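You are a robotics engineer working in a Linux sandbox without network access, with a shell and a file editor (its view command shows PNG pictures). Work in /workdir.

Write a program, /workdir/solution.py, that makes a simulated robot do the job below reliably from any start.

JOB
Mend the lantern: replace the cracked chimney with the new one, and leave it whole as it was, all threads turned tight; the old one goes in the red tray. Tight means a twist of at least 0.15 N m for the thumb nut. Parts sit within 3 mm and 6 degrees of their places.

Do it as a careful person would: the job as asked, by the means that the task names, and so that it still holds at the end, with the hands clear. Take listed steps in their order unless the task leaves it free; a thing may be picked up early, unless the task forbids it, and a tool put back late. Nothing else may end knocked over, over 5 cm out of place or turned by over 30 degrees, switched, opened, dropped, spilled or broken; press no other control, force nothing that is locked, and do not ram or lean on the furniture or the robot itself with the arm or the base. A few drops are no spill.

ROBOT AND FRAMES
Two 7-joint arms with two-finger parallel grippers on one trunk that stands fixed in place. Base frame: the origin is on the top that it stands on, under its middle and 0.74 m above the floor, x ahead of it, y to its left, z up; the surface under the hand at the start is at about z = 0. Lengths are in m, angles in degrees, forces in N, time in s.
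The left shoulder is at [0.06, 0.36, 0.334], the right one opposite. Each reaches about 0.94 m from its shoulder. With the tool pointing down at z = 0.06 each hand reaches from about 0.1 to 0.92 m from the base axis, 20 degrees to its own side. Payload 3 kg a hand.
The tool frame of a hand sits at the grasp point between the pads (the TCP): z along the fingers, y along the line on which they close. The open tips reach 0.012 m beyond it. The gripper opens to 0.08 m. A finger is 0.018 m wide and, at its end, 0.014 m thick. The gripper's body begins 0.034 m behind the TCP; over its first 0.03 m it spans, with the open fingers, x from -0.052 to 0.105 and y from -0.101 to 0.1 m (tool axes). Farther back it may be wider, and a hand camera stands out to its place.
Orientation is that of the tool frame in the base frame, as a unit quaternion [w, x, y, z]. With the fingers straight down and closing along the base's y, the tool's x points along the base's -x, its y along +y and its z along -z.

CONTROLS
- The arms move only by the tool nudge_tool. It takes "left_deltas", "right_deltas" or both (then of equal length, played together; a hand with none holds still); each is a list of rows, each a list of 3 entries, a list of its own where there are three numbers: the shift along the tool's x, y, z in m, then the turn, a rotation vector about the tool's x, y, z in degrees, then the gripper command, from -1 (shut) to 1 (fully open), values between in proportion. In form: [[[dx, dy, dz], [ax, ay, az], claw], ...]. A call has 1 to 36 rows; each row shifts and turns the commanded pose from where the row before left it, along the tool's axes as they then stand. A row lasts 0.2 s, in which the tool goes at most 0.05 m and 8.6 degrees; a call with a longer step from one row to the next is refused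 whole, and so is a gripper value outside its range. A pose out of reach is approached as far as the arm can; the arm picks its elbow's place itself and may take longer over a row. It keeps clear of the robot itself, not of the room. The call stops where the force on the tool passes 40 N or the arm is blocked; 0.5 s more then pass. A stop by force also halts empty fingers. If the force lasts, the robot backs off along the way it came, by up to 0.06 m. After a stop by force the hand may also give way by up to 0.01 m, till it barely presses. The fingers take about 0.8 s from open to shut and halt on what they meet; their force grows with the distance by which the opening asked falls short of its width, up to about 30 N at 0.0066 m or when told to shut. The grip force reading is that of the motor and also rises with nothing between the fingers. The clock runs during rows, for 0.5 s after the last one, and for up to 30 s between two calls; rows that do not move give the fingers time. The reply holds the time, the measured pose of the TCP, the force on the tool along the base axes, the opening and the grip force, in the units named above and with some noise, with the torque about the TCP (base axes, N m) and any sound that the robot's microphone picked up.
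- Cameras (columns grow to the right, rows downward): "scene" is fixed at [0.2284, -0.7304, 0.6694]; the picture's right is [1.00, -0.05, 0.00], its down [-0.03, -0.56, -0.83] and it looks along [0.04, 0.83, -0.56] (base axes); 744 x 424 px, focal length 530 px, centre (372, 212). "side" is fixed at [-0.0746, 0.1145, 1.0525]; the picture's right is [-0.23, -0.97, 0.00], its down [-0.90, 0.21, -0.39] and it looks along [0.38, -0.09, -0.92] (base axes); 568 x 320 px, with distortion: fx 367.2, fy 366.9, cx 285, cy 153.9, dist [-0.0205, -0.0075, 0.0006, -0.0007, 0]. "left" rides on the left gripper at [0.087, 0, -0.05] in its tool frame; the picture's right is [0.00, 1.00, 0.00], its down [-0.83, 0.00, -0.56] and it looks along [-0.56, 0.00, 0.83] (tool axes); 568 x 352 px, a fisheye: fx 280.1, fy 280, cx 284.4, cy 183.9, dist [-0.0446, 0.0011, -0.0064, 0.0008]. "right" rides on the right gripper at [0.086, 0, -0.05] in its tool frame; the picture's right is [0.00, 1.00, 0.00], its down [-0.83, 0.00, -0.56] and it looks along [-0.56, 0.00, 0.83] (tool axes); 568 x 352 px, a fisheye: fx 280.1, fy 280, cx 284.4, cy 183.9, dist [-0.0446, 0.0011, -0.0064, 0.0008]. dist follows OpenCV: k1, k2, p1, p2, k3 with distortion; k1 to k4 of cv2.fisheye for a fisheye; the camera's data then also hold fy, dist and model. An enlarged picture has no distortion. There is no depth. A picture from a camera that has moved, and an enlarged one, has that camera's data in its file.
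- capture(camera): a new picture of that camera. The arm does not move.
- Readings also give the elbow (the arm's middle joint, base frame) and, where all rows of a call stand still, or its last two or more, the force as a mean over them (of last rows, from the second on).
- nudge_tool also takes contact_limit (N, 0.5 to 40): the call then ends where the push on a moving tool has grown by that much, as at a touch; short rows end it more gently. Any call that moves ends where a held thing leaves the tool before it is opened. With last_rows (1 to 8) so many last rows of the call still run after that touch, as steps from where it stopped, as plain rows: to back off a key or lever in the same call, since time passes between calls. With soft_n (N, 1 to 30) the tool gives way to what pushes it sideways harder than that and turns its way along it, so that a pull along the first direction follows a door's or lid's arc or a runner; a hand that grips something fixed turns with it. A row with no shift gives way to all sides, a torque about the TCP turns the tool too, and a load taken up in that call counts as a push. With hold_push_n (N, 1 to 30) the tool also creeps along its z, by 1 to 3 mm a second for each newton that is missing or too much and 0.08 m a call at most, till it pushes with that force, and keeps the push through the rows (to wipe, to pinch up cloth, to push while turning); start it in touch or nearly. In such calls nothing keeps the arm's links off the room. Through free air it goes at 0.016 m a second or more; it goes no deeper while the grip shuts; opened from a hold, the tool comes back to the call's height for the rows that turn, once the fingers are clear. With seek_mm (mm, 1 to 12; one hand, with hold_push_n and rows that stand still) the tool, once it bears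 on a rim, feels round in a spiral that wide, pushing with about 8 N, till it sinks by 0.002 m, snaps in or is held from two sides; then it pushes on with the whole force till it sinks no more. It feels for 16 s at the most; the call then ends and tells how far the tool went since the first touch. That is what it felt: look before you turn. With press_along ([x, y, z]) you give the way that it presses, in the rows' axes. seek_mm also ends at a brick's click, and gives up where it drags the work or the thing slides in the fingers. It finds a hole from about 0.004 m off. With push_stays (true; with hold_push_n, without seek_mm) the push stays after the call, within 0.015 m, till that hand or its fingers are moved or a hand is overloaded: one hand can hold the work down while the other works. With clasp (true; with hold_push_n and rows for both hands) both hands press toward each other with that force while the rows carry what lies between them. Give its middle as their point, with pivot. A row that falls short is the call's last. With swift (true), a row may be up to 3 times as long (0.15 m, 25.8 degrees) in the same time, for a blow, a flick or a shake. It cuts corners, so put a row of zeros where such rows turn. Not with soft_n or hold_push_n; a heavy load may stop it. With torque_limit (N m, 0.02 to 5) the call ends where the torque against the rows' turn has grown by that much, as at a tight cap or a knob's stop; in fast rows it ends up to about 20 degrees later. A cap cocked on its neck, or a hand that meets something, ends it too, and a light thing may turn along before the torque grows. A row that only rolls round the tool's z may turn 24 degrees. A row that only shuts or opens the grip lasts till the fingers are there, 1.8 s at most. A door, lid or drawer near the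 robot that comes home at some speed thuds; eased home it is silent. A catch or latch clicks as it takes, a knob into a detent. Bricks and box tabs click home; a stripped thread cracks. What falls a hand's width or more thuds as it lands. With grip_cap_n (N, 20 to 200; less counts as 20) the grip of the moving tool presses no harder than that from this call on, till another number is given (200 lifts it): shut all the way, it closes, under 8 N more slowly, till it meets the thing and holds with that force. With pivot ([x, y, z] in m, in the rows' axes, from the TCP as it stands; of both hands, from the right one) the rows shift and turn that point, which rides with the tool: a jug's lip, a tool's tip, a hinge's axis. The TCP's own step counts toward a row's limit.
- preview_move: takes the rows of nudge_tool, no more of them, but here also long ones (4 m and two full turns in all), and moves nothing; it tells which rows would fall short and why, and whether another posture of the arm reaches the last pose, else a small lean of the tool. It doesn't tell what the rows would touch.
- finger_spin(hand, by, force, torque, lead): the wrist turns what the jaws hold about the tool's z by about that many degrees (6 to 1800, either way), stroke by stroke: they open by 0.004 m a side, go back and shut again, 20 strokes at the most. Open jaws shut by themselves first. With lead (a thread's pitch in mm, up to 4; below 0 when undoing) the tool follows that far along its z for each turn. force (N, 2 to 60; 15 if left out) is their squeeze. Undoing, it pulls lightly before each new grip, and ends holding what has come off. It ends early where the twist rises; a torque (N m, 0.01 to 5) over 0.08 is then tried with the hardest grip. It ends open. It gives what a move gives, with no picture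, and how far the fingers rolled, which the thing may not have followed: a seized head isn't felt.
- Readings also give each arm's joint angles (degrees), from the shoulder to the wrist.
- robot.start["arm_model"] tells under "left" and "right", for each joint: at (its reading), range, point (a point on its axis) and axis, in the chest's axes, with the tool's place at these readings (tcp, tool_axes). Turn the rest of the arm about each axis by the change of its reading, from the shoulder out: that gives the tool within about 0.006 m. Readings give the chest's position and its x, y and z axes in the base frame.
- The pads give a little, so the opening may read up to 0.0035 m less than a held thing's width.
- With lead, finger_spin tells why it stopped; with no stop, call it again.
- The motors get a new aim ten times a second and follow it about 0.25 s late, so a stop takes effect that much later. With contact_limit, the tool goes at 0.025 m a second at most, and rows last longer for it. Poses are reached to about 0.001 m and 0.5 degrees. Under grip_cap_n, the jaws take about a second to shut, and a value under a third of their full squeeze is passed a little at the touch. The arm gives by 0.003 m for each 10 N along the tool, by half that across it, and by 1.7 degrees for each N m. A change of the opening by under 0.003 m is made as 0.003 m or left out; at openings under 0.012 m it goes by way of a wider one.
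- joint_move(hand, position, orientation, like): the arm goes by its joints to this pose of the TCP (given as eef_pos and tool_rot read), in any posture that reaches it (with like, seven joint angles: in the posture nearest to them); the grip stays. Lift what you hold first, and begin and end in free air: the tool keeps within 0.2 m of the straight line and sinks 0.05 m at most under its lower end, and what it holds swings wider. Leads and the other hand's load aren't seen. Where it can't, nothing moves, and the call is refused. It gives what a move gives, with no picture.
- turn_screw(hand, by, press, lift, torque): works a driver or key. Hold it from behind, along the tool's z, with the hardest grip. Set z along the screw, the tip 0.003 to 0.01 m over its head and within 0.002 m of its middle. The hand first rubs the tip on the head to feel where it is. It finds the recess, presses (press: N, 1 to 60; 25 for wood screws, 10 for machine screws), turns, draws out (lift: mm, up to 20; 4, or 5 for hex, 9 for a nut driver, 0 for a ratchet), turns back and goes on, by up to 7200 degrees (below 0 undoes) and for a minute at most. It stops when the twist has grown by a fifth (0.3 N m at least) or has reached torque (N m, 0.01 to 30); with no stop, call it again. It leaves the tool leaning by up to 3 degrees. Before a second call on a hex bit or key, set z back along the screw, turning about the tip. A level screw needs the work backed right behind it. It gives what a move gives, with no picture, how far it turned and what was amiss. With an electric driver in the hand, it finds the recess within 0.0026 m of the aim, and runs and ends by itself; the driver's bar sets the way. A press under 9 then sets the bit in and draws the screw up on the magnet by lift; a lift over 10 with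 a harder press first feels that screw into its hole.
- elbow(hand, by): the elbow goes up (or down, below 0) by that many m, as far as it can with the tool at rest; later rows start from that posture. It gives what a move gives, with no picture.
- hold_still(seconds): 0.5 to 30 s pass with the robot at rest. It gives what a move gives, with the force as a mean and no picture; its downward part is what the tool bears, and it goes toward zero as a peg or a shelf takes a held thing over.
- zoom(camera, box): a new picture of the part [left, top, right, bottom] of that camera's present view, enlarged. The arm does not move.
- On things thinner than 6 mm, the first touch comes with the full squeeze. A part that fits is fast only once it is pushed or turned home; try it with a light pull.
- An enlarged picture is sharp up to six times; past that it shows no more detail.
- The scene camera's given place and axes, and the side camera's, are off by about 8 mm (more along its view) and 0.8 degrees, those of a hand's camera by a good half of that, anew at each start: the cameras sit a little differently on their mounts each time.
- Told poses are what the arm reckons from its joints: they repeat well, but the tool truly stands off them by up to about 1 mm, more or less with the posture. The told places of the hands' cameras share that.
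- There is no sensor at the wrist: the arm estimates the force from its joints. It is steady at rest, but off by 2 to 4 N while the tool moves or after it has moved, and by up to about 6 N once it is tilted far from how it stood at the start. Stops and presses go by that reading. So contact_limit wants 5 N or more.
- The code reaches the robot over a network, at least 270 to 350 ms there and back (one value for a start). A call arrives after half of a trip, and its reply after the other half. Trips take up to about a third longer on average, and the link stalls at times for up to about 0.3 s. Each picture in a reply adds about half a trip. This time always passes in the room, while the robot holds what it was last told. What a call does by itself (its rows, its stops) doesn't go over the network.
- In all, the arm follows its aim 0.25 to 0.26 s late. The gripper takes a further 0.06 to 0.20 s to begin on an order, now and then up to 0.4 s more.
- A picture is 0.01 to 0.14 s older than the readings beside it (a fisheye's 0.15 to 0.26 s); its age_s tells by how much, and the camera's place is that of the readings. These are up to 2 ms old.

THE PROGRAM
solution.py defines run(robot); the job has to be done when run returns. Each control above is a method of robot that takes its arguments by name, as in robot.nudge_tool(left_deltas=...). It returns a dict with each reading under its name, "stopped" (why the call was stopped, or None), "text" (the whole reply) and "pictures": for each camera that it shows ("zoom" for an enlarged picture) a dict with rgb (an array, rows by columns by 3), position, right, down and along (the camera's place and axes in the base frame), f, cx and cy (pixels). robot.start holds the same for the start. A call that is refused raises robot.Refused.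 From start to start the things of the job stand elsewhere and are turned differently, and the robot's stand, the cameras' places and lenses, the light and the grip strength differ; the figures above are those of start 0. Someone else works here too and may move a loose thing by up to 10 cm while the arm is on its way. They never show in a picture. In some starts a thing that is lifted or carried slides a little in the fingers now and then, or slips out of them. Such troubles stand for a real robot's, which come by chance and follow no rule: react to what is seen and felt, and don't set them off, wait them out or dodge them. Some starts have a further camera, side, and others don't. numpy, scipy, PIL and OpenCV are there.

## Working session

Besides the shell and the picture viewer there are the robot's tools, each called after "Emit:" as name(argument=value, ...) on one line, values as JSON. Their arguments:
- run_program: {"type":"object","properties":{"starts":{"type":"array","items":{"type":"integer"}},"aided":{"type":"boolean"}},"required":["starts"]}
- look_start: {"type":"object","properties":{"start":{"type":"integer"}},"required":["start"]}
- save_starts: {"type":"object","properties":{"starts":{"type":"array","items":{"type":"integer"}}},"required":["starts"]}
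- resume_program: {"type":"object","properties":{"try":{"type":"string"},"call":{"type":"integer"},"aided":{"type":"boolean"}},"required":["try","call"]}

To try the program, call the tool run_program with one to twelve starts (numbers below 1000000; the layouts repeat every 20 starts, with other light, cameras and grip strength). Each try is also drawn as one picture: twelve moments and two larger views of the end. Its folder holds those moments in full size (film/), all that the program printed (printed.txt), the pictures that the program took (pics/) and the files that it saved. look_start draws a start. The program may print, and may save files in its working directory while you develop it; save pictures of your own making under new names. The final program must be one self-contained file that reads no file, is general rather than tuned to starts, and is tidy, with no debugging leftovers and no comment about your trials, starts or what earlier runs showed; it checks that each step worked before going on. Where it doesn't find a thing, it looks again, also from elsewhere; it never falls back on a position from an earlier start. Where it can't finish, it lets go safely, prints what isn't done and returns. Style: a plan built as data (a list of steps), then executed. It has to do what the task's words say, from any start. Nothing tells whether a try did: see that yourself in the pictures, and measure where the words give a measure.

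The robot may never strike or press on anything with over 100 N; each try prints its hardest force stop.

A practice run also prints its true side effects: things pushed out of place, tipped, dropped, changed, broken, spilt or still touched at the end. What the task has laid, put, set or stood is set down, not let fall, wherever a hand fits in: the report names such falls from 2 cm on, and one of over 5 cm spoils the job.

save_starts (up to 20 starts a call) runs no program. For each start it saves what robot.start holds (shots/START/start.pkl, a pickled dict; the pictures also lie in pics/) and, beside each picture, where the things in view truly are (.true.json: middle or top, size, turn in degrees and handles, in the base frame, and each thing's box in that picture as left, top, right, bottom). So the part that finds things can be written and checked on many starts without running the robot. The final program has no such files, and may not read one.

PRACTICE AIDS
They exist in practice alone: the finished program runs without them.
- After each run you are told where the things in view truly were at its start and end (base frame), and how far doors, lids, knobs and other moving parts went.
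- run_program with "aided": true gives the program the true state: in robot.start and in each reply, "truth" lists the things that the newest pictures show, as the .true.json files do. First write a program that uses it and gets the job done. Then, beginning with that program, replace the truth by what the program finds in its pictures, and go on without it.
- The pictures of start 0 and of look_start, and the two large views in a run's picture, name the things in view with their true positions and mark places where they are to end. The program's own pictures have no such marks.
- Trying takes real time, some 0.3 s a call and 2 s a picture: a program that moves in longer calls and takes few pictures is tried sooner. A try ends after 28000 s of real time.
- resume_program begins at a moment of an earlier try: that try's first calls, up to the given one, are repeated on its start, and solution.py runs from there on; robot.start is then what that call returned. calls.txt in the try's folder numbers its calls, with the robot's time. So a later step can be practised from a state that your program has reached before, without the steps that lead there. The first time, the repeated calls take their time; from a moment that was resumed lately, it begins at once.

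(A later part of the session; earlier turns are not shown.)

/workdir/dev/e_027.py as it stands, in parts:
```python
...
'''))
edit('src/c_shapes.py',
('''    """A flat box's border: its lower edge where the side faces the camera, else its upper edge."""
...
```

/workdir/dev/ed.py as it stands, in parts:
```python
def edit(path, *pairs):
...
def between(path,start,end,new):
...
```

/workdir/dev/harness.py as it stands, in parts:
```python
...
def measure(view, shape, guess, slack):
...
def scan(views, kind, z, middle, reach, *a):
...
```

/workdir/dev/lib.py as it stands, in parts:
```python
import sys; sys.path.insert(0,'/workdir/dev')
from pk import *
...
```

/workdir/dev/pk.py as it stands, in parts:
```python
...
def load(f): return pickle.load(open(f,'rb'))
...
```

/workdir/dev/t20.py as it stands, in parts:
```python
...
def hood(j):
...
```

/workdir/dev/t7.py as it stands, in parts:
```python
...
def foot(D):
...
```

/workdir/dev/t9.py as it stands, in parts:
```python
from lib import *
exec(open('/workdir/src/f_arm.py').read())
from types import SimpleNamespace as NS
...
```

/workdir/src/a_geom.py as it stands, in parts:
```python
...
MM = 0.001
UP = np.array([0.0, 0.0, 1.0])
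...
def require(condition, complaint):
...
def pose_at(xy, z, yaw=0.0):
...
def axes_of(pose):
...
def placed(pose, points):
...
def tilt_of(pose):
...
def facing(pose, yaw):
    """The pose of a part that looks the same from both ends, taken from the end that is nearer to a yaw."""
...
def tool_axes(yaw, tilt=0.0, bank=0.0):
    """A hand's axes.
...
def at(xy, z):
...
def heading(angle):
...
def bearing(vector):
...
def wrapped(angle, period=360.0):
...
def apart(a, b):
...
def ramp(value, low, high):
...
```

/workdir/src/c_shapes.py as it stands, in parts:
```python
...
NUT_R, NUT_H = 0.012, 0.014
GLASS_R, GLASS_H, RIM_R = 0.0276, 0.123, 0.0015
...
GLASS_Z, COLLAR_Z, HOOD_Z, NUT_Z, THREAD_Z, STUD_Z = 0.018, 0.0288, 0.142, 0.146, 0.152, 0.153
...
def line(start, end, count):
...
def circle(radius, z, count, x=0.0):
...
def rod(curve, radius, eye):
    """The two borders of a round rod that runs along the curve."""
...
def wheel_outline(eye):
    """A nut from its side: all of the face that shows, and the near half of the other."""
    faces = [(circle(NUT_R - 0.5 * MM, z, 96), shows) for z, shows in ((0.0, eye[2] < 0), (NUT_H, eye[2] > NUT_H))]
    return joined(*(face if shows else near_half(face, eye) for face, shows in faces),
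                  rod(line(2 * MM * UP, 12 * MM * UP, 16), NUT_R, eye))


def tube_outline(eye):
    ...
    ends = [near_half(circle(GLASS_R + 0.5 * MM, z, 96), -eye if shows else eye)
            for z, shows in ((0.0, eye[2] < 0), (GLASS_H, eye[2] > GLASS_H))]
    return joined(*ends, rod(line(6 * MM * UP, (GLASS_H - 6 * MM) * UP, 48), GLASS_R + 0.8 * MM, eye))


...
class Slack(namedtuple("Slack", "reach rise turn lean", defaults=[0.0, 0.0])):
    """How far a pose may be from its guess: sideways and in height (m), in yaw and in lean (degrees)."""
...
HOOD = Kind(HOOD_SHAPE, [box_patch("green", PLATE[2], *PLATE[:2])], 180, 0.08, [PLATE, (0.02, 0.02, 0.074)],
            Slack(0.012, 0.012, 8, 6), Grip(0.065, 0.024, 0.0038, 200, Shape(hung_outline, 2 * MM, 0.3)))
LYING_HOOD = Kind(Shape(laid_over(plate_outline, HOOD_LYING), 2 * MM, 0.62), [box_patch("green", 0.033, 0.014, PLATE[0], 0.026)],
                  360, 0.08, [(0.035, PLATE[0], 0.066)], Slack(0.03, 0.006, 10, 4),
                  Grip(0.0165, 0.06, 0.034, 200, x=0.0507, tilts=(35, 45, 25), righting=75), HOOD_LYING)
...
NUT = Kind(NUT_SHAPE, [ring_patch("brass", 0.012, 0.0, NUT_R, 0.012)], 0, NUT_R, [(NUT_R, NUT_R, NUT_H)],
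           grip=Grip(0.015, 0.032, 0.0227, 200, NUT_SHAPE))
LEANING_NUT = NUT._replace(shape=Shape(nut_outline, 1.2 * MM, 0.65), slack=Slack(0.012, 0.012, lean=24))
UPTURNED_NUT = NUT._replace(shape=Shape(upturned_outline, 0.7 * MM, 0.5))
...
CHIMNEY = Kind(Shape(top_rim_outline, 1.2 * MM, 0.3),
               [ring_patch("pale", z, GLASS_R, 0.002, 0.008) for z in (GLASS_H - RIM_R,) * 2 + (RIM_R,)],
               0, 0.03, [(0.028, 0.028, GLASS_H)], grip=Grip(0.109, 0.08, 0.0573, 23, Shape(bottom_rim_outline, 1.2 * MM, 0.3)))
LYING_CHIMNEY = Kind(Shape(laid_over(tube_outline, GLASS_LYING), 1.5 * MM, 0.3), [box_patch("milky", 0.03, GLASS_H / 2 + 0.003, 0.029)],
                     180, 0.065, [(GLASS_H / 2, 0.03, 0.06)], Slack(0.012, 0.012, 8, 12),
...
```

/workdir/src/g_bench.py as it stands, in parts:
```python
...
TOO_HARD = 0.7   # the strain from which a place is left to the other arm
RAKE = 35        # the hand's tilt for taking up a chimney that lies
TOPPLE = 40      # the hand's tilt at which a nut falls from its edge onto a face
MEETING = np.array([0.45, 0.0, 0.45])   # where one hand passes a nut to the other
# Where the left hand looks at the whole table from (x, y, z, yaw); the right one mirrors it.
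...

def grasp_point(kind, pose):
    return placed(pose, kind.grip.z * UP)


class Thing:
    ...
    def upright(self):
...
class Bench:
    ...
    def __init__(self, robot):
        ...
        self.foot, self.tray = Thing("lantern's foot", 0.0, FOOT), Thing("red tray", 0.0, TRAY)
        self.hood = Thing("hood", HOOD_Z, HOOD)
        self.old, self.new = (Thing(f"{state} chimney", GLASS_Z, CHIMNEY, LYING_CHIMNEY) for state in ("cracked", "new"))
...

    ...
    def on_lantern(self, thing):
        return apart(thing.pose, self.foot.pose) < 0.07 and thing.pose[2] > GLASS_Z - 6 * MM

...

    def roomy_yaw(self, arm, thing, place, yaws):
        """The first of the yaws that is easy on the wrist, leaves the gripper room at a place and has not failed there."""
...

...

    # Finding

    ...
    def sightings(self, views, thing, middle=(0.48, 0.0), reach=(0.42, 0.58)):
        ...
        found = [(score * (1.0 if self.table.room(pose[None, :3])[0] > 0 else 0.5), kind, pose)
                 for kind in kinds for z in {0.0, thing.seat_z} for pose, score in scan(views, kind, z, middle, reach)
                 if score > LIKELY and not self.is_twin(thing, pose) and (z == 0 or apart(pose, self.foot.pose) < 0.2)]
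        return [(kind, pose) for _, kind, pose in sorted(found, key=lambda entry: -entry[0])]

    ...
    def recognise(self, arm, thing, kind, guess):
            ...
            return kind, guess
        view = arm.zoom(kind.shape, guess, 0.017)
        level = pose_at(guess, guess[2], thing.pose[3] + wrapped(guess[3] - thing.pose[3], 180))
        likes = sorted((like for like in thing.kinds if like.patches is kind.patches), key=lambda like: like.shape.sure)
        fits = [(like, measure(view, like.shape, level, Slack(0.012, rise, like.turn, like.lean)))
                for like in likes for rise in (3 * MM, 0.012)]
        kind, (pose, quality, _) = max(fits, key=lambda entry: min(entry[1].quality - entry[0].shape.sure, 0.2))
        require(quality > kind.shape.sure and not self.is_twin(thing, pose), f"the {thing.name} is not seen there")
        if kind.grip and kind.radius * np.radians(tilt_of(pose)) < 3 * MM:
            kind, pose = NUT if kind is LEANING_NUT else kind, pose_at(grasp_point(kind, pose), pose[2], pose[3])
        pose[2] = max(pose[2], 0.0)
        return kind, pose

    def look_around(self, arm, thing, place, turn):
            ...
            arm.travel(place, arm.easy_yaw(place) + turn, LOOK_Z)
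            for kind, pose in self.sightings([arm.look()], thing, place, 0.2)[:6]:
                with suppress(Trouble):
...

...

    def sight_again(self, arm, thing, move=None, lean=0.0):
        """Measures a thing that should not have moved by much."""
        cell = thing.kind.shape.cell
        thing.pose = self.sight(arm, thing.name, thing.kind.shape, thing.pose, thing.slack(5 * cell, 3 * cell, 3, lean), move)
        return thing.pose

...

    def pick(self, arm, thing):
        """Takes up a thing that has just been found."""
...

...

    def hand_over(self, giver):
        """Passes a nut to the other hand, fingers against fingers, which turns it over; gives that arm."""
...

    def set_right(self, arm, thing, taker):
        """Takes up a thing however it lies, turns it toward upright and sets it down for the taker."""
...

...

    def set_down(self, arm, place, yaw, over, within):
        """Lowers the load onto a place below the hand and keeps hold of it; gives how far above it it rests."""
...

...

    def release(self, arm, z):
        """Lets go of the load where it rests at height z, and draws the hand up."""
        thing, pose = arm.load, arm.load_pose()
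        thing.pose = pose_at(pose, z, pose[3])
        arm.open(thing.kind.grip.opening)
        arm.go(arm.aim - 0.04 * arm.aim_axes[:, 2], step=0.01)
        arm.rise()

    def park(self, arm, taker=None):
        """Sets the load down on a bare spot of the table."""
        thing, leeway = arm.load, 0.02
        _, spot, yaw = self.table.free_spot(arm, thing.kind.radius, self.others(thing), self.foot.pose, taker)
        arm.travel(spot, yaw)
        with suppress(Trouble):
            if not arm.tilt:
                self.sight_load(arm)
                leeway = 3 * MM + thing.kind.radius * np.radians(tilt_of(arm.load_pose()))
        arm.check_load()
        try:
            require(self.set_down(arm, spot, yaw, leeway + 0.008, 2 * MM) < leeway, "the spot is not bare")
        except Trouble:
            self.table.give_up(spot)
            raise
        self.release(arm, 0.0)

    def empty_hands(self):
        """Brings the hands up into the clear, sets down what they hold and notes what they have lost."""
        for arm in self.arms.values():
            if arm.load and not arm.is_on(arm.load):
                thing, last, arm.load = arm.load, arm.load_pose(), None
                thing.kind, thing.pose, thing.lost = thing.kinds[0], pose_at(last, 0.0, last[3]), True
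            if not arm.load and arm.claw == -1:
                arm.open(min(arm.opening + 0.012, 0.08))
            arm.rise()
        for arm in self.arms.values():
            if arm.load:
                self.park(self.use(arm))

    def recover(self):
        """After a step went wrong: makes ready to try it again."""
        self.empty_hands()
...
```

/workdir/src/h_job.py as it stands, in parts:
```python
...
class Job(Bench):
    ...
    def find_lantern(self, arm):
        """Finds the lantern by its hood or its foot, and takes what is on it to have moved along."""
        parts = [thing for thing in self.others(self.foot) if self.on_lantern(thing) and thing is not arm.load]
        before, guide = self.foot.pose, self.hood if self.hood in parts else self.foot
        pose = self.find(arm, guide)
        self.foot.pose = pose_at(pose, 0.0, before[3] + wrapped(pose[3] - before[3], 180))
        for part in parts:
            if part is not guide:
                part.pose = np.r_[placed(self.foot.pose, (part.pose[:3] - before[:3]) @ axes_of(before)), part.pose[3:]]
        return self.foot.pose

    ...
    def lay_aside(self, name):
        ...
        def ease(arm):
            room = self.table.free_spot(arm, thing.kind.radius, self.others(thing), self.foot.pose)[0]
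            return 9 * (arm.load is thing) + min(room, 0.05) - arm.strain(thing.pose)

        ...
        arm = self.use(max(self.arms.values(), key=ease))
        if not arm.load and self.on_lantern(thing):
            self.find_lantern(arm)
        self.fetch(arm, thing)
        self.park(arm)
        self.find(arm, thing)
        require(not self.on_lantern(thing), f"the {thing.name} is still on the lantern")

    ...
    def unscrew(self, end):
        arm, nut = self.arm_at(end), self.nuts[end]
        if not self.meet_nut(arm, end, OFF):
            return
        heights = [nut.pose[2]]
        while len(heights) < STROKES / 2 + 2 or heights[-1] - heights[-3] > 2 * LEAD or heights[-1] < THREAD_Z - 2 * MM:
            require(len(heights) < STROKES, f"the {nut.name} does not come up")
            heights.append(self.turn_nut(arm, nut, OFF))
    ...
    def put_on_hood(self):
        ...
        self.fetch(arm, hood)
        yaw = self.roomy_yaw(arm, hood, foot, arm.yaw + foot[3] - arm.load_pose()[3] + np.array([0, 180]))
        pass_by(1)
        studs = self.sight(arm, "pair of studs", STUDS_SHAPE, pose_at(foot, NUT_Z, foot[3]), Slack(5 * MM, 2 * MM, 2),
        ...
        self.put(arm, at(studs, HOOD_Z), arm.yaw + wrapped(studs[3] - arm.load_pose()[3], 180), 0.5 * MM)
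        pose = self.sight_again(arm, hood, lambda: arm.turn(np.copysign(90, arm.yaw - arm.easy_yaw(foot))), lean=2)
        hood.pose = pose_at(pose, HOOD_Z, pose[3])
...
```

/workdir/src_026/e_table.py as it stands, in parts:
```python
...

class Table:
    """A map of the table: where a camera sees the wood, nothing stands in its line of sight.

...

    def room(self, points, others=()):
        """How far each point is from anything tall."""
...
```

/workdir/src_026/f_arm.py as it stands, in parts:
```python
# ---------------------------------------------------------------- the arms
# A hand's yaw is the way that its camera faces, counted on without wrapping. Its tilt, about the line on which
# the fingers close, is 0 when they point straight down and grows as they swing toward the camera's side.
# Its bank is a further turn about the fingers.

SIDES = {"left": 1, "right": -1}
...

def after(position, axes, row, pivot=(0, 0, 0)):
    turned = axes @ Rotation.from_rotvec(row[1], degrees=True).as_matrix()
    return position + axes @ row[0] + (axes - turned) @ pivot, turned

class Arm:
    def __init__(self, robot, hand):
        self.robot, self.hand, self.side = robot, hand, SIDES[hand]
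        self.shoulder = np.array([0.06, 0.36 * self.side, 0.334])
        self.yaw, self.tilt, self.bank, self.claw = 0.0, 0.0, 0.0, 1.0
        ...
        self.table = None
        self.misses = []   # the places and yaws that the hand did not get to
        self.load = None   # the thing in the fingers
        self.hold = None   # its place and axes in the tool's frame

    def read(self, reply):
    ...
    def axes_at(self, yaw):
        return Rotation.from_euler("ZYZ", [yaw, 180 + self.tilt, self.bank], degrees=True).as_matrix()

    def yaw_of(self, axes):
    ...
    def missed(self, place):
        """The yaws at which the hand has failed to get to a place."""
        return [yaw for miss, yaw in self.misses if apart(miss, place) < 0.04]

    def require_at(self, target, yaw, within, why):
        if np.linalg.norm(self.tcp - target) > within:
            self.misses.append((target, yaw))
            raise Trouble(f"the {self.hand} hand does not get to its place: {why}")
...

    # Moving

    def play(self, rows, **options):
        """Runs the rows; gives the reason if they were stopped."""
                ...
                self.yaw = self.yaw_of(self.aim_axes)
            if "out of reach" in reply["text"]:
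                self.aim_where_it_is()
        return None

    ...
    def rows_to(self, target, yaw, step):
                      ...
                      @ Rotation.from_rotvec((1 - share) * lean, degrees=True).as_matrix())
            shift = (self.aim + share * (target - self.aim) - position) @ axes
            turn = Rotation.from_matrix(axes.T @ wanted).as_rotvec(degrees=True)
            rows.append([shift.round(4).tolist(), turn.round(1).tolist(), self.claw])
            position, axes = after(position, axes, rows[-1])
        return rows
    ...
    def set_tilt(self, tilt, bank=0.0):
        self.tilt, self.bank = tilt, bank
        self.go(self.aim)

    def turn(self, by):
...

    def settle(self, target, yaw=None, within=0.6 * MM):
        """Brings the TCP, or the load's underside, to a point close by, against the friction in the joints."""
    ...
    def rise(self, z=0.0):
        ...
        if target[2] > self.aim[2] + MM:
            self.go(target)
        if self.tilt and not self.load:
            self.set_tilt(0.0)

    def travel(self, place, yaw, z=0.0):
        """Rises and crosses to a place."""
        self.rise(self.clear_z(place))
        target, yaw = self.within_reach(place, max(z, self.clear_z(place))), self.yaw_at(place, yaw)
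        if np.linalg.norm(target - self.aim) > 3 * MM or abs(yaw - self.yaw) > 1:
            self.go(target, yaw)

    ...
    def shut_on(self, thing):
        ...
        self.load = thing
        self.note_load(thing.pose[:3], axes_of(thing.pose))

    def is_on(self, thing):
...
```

```bash
cd /workdir && cat > dev/e_027b.py <<'EOF'
import sys; sys.path.insert(0,'/workdir/dev')
from ed import *
edit('src/c_shapes.py',
('circle(NUT_R - 0.5 * MM, z, 96), shows)','circle(0.0107, z, 96), shows)'),
('rod(line(2 * MM * UP, 12 * MM * UP, 16), NUT_R, eye))','rod(line(2 * MM * UP, 12 * MM * UP, 16), NUT_R - 0.3 * MM, eye))'),
('for z, shows in ((0.0, eye[2] < 0), (GLASS_H, eye[2] > GLASS_H))]','for z, shows in ((0.8 * MM, eye[2] < 0), (GLASS_H - 0.8 * MM, eye[2] > GLASS_H))]'),
('48), GLASS_R + 0.8 * MM, eye))','48), GLASS_R + 1.2 * MM, eye))'),
('GLASS_LYING), 1.5 * MM, 0.3)','GLASS_LYING), 1.5 * MM, 0.4)'))

between('src/e_table.py','    def room(self, points','','''    def room(self, points, others=(), radius=0.0):
        """The gap between balls at the points and the nearest thing in their way."""
        def gap(aside, height):
            return np.maximum(aside, points[..., 2] - height) - radius

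        index = np.moveaxis(points - self.cells[0, 0], -1, 0)[:2] / self.CELL
        gaps = [gap(ndimage.map_coordinates(self.from_tall, index, order=1), TALL_Z)]
        for thing in others:
            u, v, _ = np.moveaxis(abs((points - thing.pose[:3]) @ axes_of(pose_at(thing.pose, 0.0, thing.pose[3]))), -1, 0)
            gaps += [gap(np.hypot(np.maximum(u - half_x, 0), np.maximum(v - half_y, 0)), thing.pose[2] + height)
                     for half_x, half_y, height in thing.kind.bulk]
        return np.min(gaps, 0)

    def room_along(self, start, end):
        return self.room(np.linspace(at(start, 0.0), at(end, 0.0), 20)).min()

    def hand_room(self, arm, tcps, axes, others):
        """The gap that is left around the gripper, the wrist and the forearm."""
        hand = tcps[..., None, :] + HAND[:, :3] @ np.swapaxes(axes, -1, -2)
        wrist = hand[..., -1:, :]
        back = heading(bearing(arm.shoulder - wrist))
        forearm = wrist + FOREARM[:, :1] * back + FOREARM[:, 1:2] * UP
        return self.room(np.concatenate([hand, forearm], -2), others, np.r_[HAND[:, 3], FOREARM[:, 2]]).min(-1)

    def free_spots(self, arm, thing, others, near, taker=None, tilt=0.0):
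        """Bare spots with room for a thing and the arm, where the taker can get at it as well; the best first.

        Gives for each the room to spare, the spot and the hand's yaw.
        """
        taker, radius = taker or arm, thing.kind.radius
        reaches = [apart(self.cells, each.shoulder) for each in (arm, taker)]
        limit = np.min([self.from_edge - radius - 0.03, self.cells[..., 0] - 0.18,
                        *(np.minimum(reach - 0.31, 0.73 - reach) for reach in reaches),
                        *(self.cells[..., 1] * each.side + 0.22 for each in (arm, taker)),
                        *(apart(self.cells, other.pose) - other.kind.radius - radius - 0.05 for other in others)], 0)
        fair = limit > min(limit.max(), 0.05) - 0.07
        turns = np.arange(-90, 91, 15)[:, None]
        cells, yaws = self.cells[fair], arm.easy_yaw(self.cells[fair]) + turns
        tcps = cells + thing.kinds[0].grip.z * UP
        spare = np.minimum(limit[fair], self.hand_room(arm, tcps, tool_axes(yaws, tilt), others))
        merit = np.minimum(spare, 0.05) - 0.03 * apart(cells, near) - 5e-5 * abs(turns)
        for _ in range(15):
            turn, cell = np.unravel_index(merit.argmax(), merit.shape)
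            yield spare[turn, cell], cells[cell], yaws[turn, cell]
            merit = merit - (apart(cells, cells[cell]) < 0.08) * (abs(turns - turns[turn]) < 40)
''')
edit('src/e_table.py',('''class Table:
''','''TALL_Z = 0.27   # the most that anything on the table stands up
# The gripper, its camera and the wrist as balls in the tool's frame: x, y, z, radius.
HAND = np.array([[0, -0.07, -0.067, 0.033], [0, 0.07, -0.067, 0.033], [0, 0, -0.078, 0.045], [0.078, 0, -0.06, 0.028],
                 [0, 0, -0.15, 0.06], [0, 0, -0.21, 0.06]])
# The forearm as balls, from the wrist: how far toward the shoulder, how far up, radius.
FOREARM = np.array([[0.09, 0.0, 0.06], [0.17, 0.04, 0.06], [0.25, 0.1, 0.06]])


class Table:
'''))

edit('src/f_arm.py',
('''# A hand's yaw is the way that its camera faces, counted on without wrapping. Its tilt, about the line on which
# the fingers close, is 0 when they point straight down and grows as they swing toward the camera's side.
# Its bank is a further turn about the fingers.
''',''),
('''def after(position, axes, row, pivot=(0, 0, 0)):
''','''def row_to(position, axes, target, wanted, claw):
    turn = Rotation.from_matrix(axes.T @ wanted).as_rotvec(degrees=True)
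    return [((target - position) @ axes).round(4).tolist(), turn.round(1).tolist(), claw]


def after(position, axes, row, pivot=(0, 0, 0)):
'''),
('''class Arm:
''','''class Arm:
    """One arm with its gripper and camera. Its yaw is counted on without wrapping."""

'''),
('''        self.misses = []   # the places and yaws that the hand did not get to
        self.load = None   # the thing in the fingers
        self.hold = None   # its place and axes in the tool's frame
''','''        self.misses = []     # the places, yaws and tilts that the hand did not get to
        self.wound = False   # whether the joints may have ended up in a bad posture
        self.load = None     # the thing in the fingers
        self.hold = None     # its place and axes in the tool's frame
'''),
('''        return Rotation.from_euler("ZYZ", [yaw, 180 + self.tilt, self.bank], degrees=True).as_matrix()
''','''        return tool_axes(yaw, self.tilt, self.bank)
'''),
('''        """The yaws at which the hand has failed to get to a place."""
        return [yaw for miss, yaw in self.misses if apart(miss, place) < 0.04]
''','''        """The yaws and tilts at which the hand has failed to get to a place."""
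        return [(yaw, tilt) for miss, yaw, tilt in self.misses if apart(miss, place) < 0.04]
'''),
('self.misses.append((target, yaw))','self.misses.append((target, yaw, self.tilt))'),
('''    # Moving

''','''    def reaches(self, target, yaw, tilt):
        """Whether the hand can rise, cross to above a point, tilt there and go down to it."""
        up, over = (self.within_reach(place, self.clear_z(target)) for place in (self.aim, target))
        legs = np.array([[*self.aim, self.yaw, self.tilt], [*up, self.yaw, self.tilt],
                         [*over, yaw, self.tilt], [*over, yaw, tilt], [*target, yaw, tilt]])
        rows, position, axes = [], self.aim, self.aim_axes
        for point in np.vstack([np.linspace(start, end, 4)[1:] for start, end in zip(legs, legs[1:])]):
            rows.append(row_to(position, axes, point[:3], tool_axes(*point[3:]), self.claw))
            position, axes = after(position, axes, rows[-1])
        return "fall short" not in self.robot.preview_move(**{self.hand + "_deltas": rows})["text"]

    # Moving

'''),
('''            if "out of reach" in reply["text"]:
''','''            if "out of reach" in reply["text"]:
                self.wound = True
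'''),
('''            shift = (self.aim + share * (target - self.aim) - position) @ axes
            turn = Rotation.from_matrix(axes.T @ wanted).as_rotvec(degrees=True)
            rows.append([shift.round(4).tolist(), turn.round(1).tolist(), self.claw])
''','''            rows.append(row_to(position, axes, self.aim + share * (target - self.aim), wanted, self.claw))
'''),
('''        self.tilt, self.bank = tilt, bank
        self.go(self.aim)
''','''        if (tilt, bank) != (self.tilt, self.bank):
            self.tilt, self.bank, self.wound = tilt, bank, True
            self.go(self.aim)

    def unwind(self):
        """Takes the empty hand up, and by its joints back to the posture that it began in."""
        if self.wound and not self.load:
            self.play(self.rows_to(self.within_reach(self.aim, 0.4), self.yaw, 0.04))
            position, orientation, like = (list(self.robot.start[f"{self.hand}_{key}"]) for key in ("eef_pos", "tool_rot", "joint angles"))
            self.read(self.robot.joint_move(hand=self.hand, position=position, orientation=orientation, like=like))
            self.yaw, self.tilt, self.bank, self.wound = 0.0, 0.0, 0.0, False
            self.aim_where_it_is()
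'''),
('''            self.go(target)
        if self.tilt and not self.load:
            self.set_tilt(0.0)
''','''            self.go(target)
'''),
('''        """Rises and crosses to a place."""
        self.rise(self.clear_z(place))
''','''        """Rises and crosses to a place."""
        if self.tilt:
            self.unwind()
        self.rise(self.clear_z(place))
'''),
)

edit('src/g_bench.py',
('''RAKE = 35        # the hand's tilt for taking up a chimney that lies
TOPPLE = 40      # the hand's tilt at which a nut falls from its edge onto a face
''',''),
('''def grasp_point(kind, pose):
    return placed(pose, kind.grip.z * UP)
''','''Way = namedtuple("Way", "merit arm point yaw tilt")


def grasp_point(kind, pose):
    return placed(pose, [kind.grip.x, 0.0, kind.grip.z])
'''),
('''Thing("hood", HOOD_Z, HOOD)''','''Thing("hood", HOOD_Z, HOOD, LYING_HOOD)'''),
('''        return apart(thing.pose, self.foot.pose) < 0.07 and''','''        return apart(thing.pose, self.foot.pose) < 0.085 and'''),
)
between('src/g_bench.py','    def roomy_yaw(','    # Finding','''    def ways(self, arm, thing, pose, yaws, tilts=(0,)):
        """The ways to have the hand on a thing at a pose, best first.

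        A good one leaves the arm room, is easy on the wrist, has not failed there and comes early among those given.
        """
        others = [other for other in self.others(thing) if apart(other.pose, pose) > 0.04]
        ways = []
        for (steep, tilt), (rank, yaw) in itertools.product(enumerate(tilts), enumerate(arm.yaw_at(pose, np.array(yaws)))):
            point = grasp_point(thing.kind, facing(pose, yaw))
            room = min(self.table.hand_room(arm, point, tool_axes(yaw, tilt), others), 0.04)
            strain = ramp(abs(yaw - arm.easy_yaw(pose)), 120, 150) + 0.03 * bool(tilt) + 2e-3 * steep + 1e-3 * rank
            failures = sum(abs(yaw - miss[0]) < 30 and tilt == miss[1] for miss in arm.missed(point))
            ways.append(Way(room - strain - 0.1 * failures, arm, point, yaw, tilt))
        return sorted(ways, key=lambda way: -way.merit)

    def yaws_for(self, arm, thing, pose):
        """The yaws at which the hand can take a thing from a pose or put it there, the handiest first."""
        easy, over_foot = arm.easy_yaw(pose), apart(pose, self.foot.pose) < 0.085
        if thing.kind.period == 360:
            return [pose[3]]
        if thing.kind.period:
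            home = self.foot.pose if thing is self.hood else pose
            return pose[3] + 180 * np.round(wrapped(arm.easy_yaw(home) - home[3]) / 180) + np.array([0, 180])
        if thing.kind is LEANING_NUT:
            yaws = bearing(axes_of(pose)[:, 2]) + np.array([0, 180])
        elif over_foot and thing.kind is CHIMNEY:
            yaws = self.foot.pose[3] + np.array([35, -35, 145, -145])
        elif over_foot and pose[2] > GLASS_H:
            yaws = bearing(pose[:3] - self.foot.pose[:3]) + np.array([45, -45])
        else:
            yaws = easy + np.arange(-120, 121, 20)
        return sorted(yaws, key=lambda yaw: abs(wrapped(yaw - easy)))

    def working_yaw(self, arm, thing, pose):
        return self.ways(arm, thing, pose, self.yaws_for(arm, thing, pose))[0].yaw

    def way_to_take(self, taker, thing):
        """The best way to take a thing up that is within reach; off the lantern, the other arm may do it."""
        arms = [taker] if self.on_lantern(thing) else self.arms.values()
        tilts = (0,) if self.on_lantern(thing) and thing.upright() else thing.kind.grip.tilts
        ways = [way._replace(merit=way.merit - 0.05 * arm.strain(way.point) - 0.035 * (arm is not taker))
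                for arm in arms for way in self.ways(arm, thing, thing.pose, self.yaws_for(arm, thing, thing.pose), tilts)]
        ways.sort(key=lambda way: -way.merit)
        for way in ways[:12]:
            if self.use(way.arm).reaches(way.point, way.yaw, way.tilt):
                return way
        return ways[0]

''')
edit('src/g_bench.py',
('''for z in {0.0, thing.seat_z} for pose, score in scan(views, kind, z, middle, reach)
''','''for z in {0.0, thing.seat_z} for pose, score in scan(views, kind, z, middle, reach)
'''),
('''        view = arm.zoom(kind.shape, guess, 0.017)
        level = pose_at(guess, guess[2], thing.pose[3] + wrapped(guess[3] - thing.pose[3], 180))
''','''        view = arm.zoom(kind.shape, guess, kind.slack.reach + 5 * MM)
        level = pose_at(guess, guess[2], thing.pose[3] + wrapped(guess[3] - thing.pose[3], 180))
'''),
('''        fits = [(like, measure(view, like.shape, level, Slack(0.012, rise, like.turn, like.lean)))
                for like in likes for rise in (3 * MM, 0.012)]
''','''        fits = [(like, measure(view, like.shape, level + [0, 0, 0, turn, 0, 0], like.slack._replace(rise=rise)))
                for like in likes for turn in range(0, like.period or 1, 180) for rise in (3 * MM, like.slack.rise)]
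'''),
('''            kind, pose = NUT if kind is LEANING_NUT else kind, pose_at(grasp_point(kind, pose), pose[2], pose[3])
''','''            kind, pose = NUT if kind is LEANING_NUT else kind, pose_at(placed(pose, kind.grip.z * UP), pose[2], pose[3])
'''),
('self.sightings([arm.look()], thing, place, 0.2)[:6]','self.sightings([arm.look()], thing, place, 0.24)[:10]'),
('''    def sight_again(self, arm, thing, move=None, lean=0.0):
        """Measures a thing that should not have moved by much."""
        cell = thing.kind.shape.cell
        thing.pose = self.sight(arm, thing.name, thing.kind.shape, thing.pose, thing.slack(5 * cell, 3 * cell, 3, lean), move)
''','''    def sight_again(self, arm, thing, move=None, lean=0.0, shape=None):
        """Measures a thing that should not have moved by much."""
        shape = shape or thing.kind.shape
        thing.pose = self.sight(arm, thing.name, shape, thing.pose, thing.slack(5 * shape.cell, 3 * shape.cell, 3, lean), move)
'''),
)
between('src/g_bench.py','    def pick(self','    def hand_over','''    def pick(self, way, thing):
        """Takes up a thing that has just been found. An upright hand has a last look from close by."""
        arm, kind = self.use(way.arm), thing.kind
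        if kind.grip.righting:
            thing.pose = facing(thing.pose, way.yaw)
        arm.open(kind.grip.opening)
        arm.travel(way.point, way.yaw)
        before = thing.pose[3]
        if way.tilt:
            self.sight_again(arm, thing, arm.turn_aside, lean=4)
            arm.travel(grasp_point(kind, thing.pose), way.yaw + thing.pose[3] - before)
            arm.set_tilt(way.tilt)
            point = grasp_point(kind, thing.pose)
            point[2] = max(point[2], TIPS + 4.5 * MM)
            arm.descend(point[2])
        else:
            arm.descend(way.point[2])
            self.sight_again(arm, thing, shape=kind.grip.shape if kind is HOOD else None)
            point = grasp_point(kind, thing.pose)
        arm.settle(point, way.yaw + thing.pose[3] - before, MM)
        arm.shut_on(thing)
        arm.go(arm.aim + 0.025 * UP, step=5 * MM)
        arm.check_load()

''')
between('src/g_bench.py','    def set_right(','    def set_down','''    def set_right(self, arm, taker):
        """Turns the load toward upright, however it lay, and sets it down for the taker."""
        kind = arm.load.kind
        if kind is UPTURNED_NUT and not arm.tilt:
            arm = self.hand_over(arm)
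        self.park(self.use(arm), taker, arm.tilt - kind.grip.righting * (1 if arm.tilt > 0 else -1))
        arm.unwind()

    def fetch(self, arm, thing):
        """Takes a thing up. One that lies badly, in a narrow place or beyond this arm is first stood on a better spot."""
        for _ in range(5):
            if arm.load is thing:
                return
            self.find(arm, thing)
            way = self.way_to_take(arm, thing)
            self.pick(way, thing)
            if way.arm is not arm or way.tilt or not thing.upright():
                self.set_right(way.arm, arm)
        require(arm.load is thing, f"the {thing.name} does not come to stand upright")

''')
between('src/g_bench.py','    def release(','    def recover','''    def release(self, arm, z):
        """Lets go of the load where it rests at height z, and draws the hand up."""
        thing, pose = arm.load, arm.load_pose()
        arm.open(thing.kind.grip.opening)
        thing.kind, thing.pose = thing.kinds[0], pose_at(pose, z, pose[3])
        arm.go(arm.aim - 0.04 * arm.aim_axes[:, 2], step=0.01)
        arm.rise()

    def park(self, arm, taker=None, tilt=0.0):
        """Sets the load down on a bare spot of the table, with the hand at the given tilt."""
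        thing, play = arm.load, 0.015
        spots = list(self.table.free_spots(arm, thing, self.others(thing), self.foot.pose, taker, tilt))
        _, spot, yaw = next((entry for entry in spots if arm.reaches(entry[1] + thing.kinds[0].grip.z * UP, entry[2], tilt)), spots[0])
        arm.travel(spot, yaw)
        arm.set_tilt(tilt)
        with suppress(Trouble):
            if not tilt and thing.kind.grip.shape:
                self.sight_load(arm)
                play = 3 * MM
        arm.check_load()
        leeway = play + thing.kind.radius * np.sin(np.radians(min(tilt_of(arm.load_pose()), 90)))
        try:
            require(self.set_down(arm, spot, yaw, leeway + 0.008, 2 * MM) < leeway, "the spot is not bare")
        except Trouble:
            self.table.give_up(spot)
            raise
        self.release(arm, 0.0)

    def empty_hands(self):
        """Brings the hands up into the clear, sets down what they hold and notes what they have lost."""
        for arm in self.arms.values():
            if arm.load and not arm.is_on(arm.load):
                thing, last, arm.load = arm.load, arm.load_pose(), None
                thing.kind, thing.pose, thing.lost = thing.kinds[0], pose_at(last, 0.0, last[3]), True
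            if not arm.load and arm.claw == -1:
                arm.open(min(arm.opening + 0.012, 0.08))
            arm.unwind()
            arm.rise()
        for arm in self.arms.values():
            if arm.load:
                self.park(self.use(arm), tilt=arm.tilt)

''')
edit('src/f_arm.py',
('''    def settle(self''','''    def turn_aside(self):
        """Rolls the hand by a quarter turn, the way that is easier on the wrist."""
        self.turn(np.copysign(90, self.yaw - self.easy_yaw(self.aim)))

    def settle(self'''),
('''        self.note_load(thing.pose[:3], axes_of(thing.pose))
''','''        self.note_load(placed(thing.pose, thing.kind.lying[:3]), axes_of(thing.pose) @ axes_of(thing.kind.lying))
'''))
edit('src/h_job.py',
('''        parts = [thing for thing in self.others(self.foot) if self.on_lantern(thing) and thing is not arm.load]
        before, guide = self.foot.pose, self.hood if self.hood in parts else self.foot
        pose = self.find(arm, guide)
        self.foot.pose = pose_at(pose, 0.0, before[3] + wrapped(pose[3] - before[3], 180))
        for part in parts:
            if part is not guide:
''','''        parts = [thing for thing in self.others(self.foot) if self.on_lantern(thing) and thing is not arm.load]
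        before = self.foot.pose
        hooded = self.hood in parts and self.find(arm, self.hood)[2] > GLASS_H
        pose = self.hood.pose if hooded else self.find(arm, self.foot)
        self.foot.pose = pose_at(pose, 0.0, before[3] + wrapped(pose[3] - before[3], 180))
        for part in parts:
            if part is not self.hood:
'''),
('''            room = self.table.free_spot(arm, thing.kind.radius, self.others(thing), self.foot.pose)[0]
''','''            room = next(self.table.free_spots(arm, thing, self.others(thing), self.foot.pose))[0]
'''),
('''        if not arm.load and self.on_lantern(thing):
            self.find_lantern(arm)
        self.fetch(arm, thing)
        self.park(arm)
''','''        if not arm.load and self.on_lantern(thing):
            self.find_lantern(arm)
        if self.on_lantern(thing):
            self.fetch(arm, thing)
            self.park(arm)
'''),
('''        arm, nut = self.arm_at(end), self.nuts[end]
        if self.meet_nut(arm, end, ON):
            return
        self.fetch(arm, nut)
        self.find_lantern(arm)
''','''        if not self.on_lantern(self.hood):
            self.put_on_hood()
        arm, nut = self.arm_at(end), self.nuts[end]
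        if self.meet_nut(arm, end, ON):
            return
        self.fetch(arm, nut)
        self.find_lantern(arm)
        require(self.on_lantern(self.hood), "the hood has come off")
'''),
('''        yaw = self.roomy_yaw(arm, hood, foot, arm.yaw + foot[3] - arm.load_pose()[3] + np.array([0, 180]))
''','''        yaw = self.ways(arm, hood, at(foot, HOOD_Z), arm.yaw + foot[3] - arm.load_pose()[3] + np.array([0, 180]))[0].yaw
'''),
('''lambda: arm.turn(np.copysign(90, arm.yaw - arm.easy_yaw(foot))), lean=2)''','''arm.turn_aside, lean=2)'''),
)
EOF
python3 dev/e_027b.py && grep -n "working_yaw\|sightings(\|\.room(" src/*.py
```

```text
src/e_table.py:55:        return self.room(np.linspace(at(start, 0.0), at(end, 0.0), 20)).min()
src/e_table.py:63:        return self.room(np.concatenate([hand, forearm], -2), others, np.r_[HAND[:, 3], FOREARM[:, 2]]).min(-1)
src/g_bench.py:114:    def working_yaw(self, arm, thing, pose):
src/g_bench.py:140:    def sightings(self, views, thing, middle=(0.48, 0.0), reach=(0.42, 0.58)):
src/g_bench.py:143:        found = [(score * (1.0 if self.table.room(pose[None, :3])[0] > 0 else 0.5), kind, pose)
src/g_bench.py:173:            for kind, pose in self.sightings([arm.look()], thing, place, 0.24)[:10]:
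src/g_bench.py:185:        for _, lead in self.sightings(self.overview(), thing)[:5]:
src/g_bench.py:195:                    looker.travel(guess, self.working_yaw(looker, thing, guess))
src/h_job.py:226:        arm.travel(tray, self.working_yaw(arm, old, tray))
src/h_job.py:229:        seen = self.sightings([arm.look()], self.tray, tray, 0.03)
src/h_job.py:238:        arm.travel(self.foot.pose, self.working_yaw(arm, new, self.foot.pose))
```

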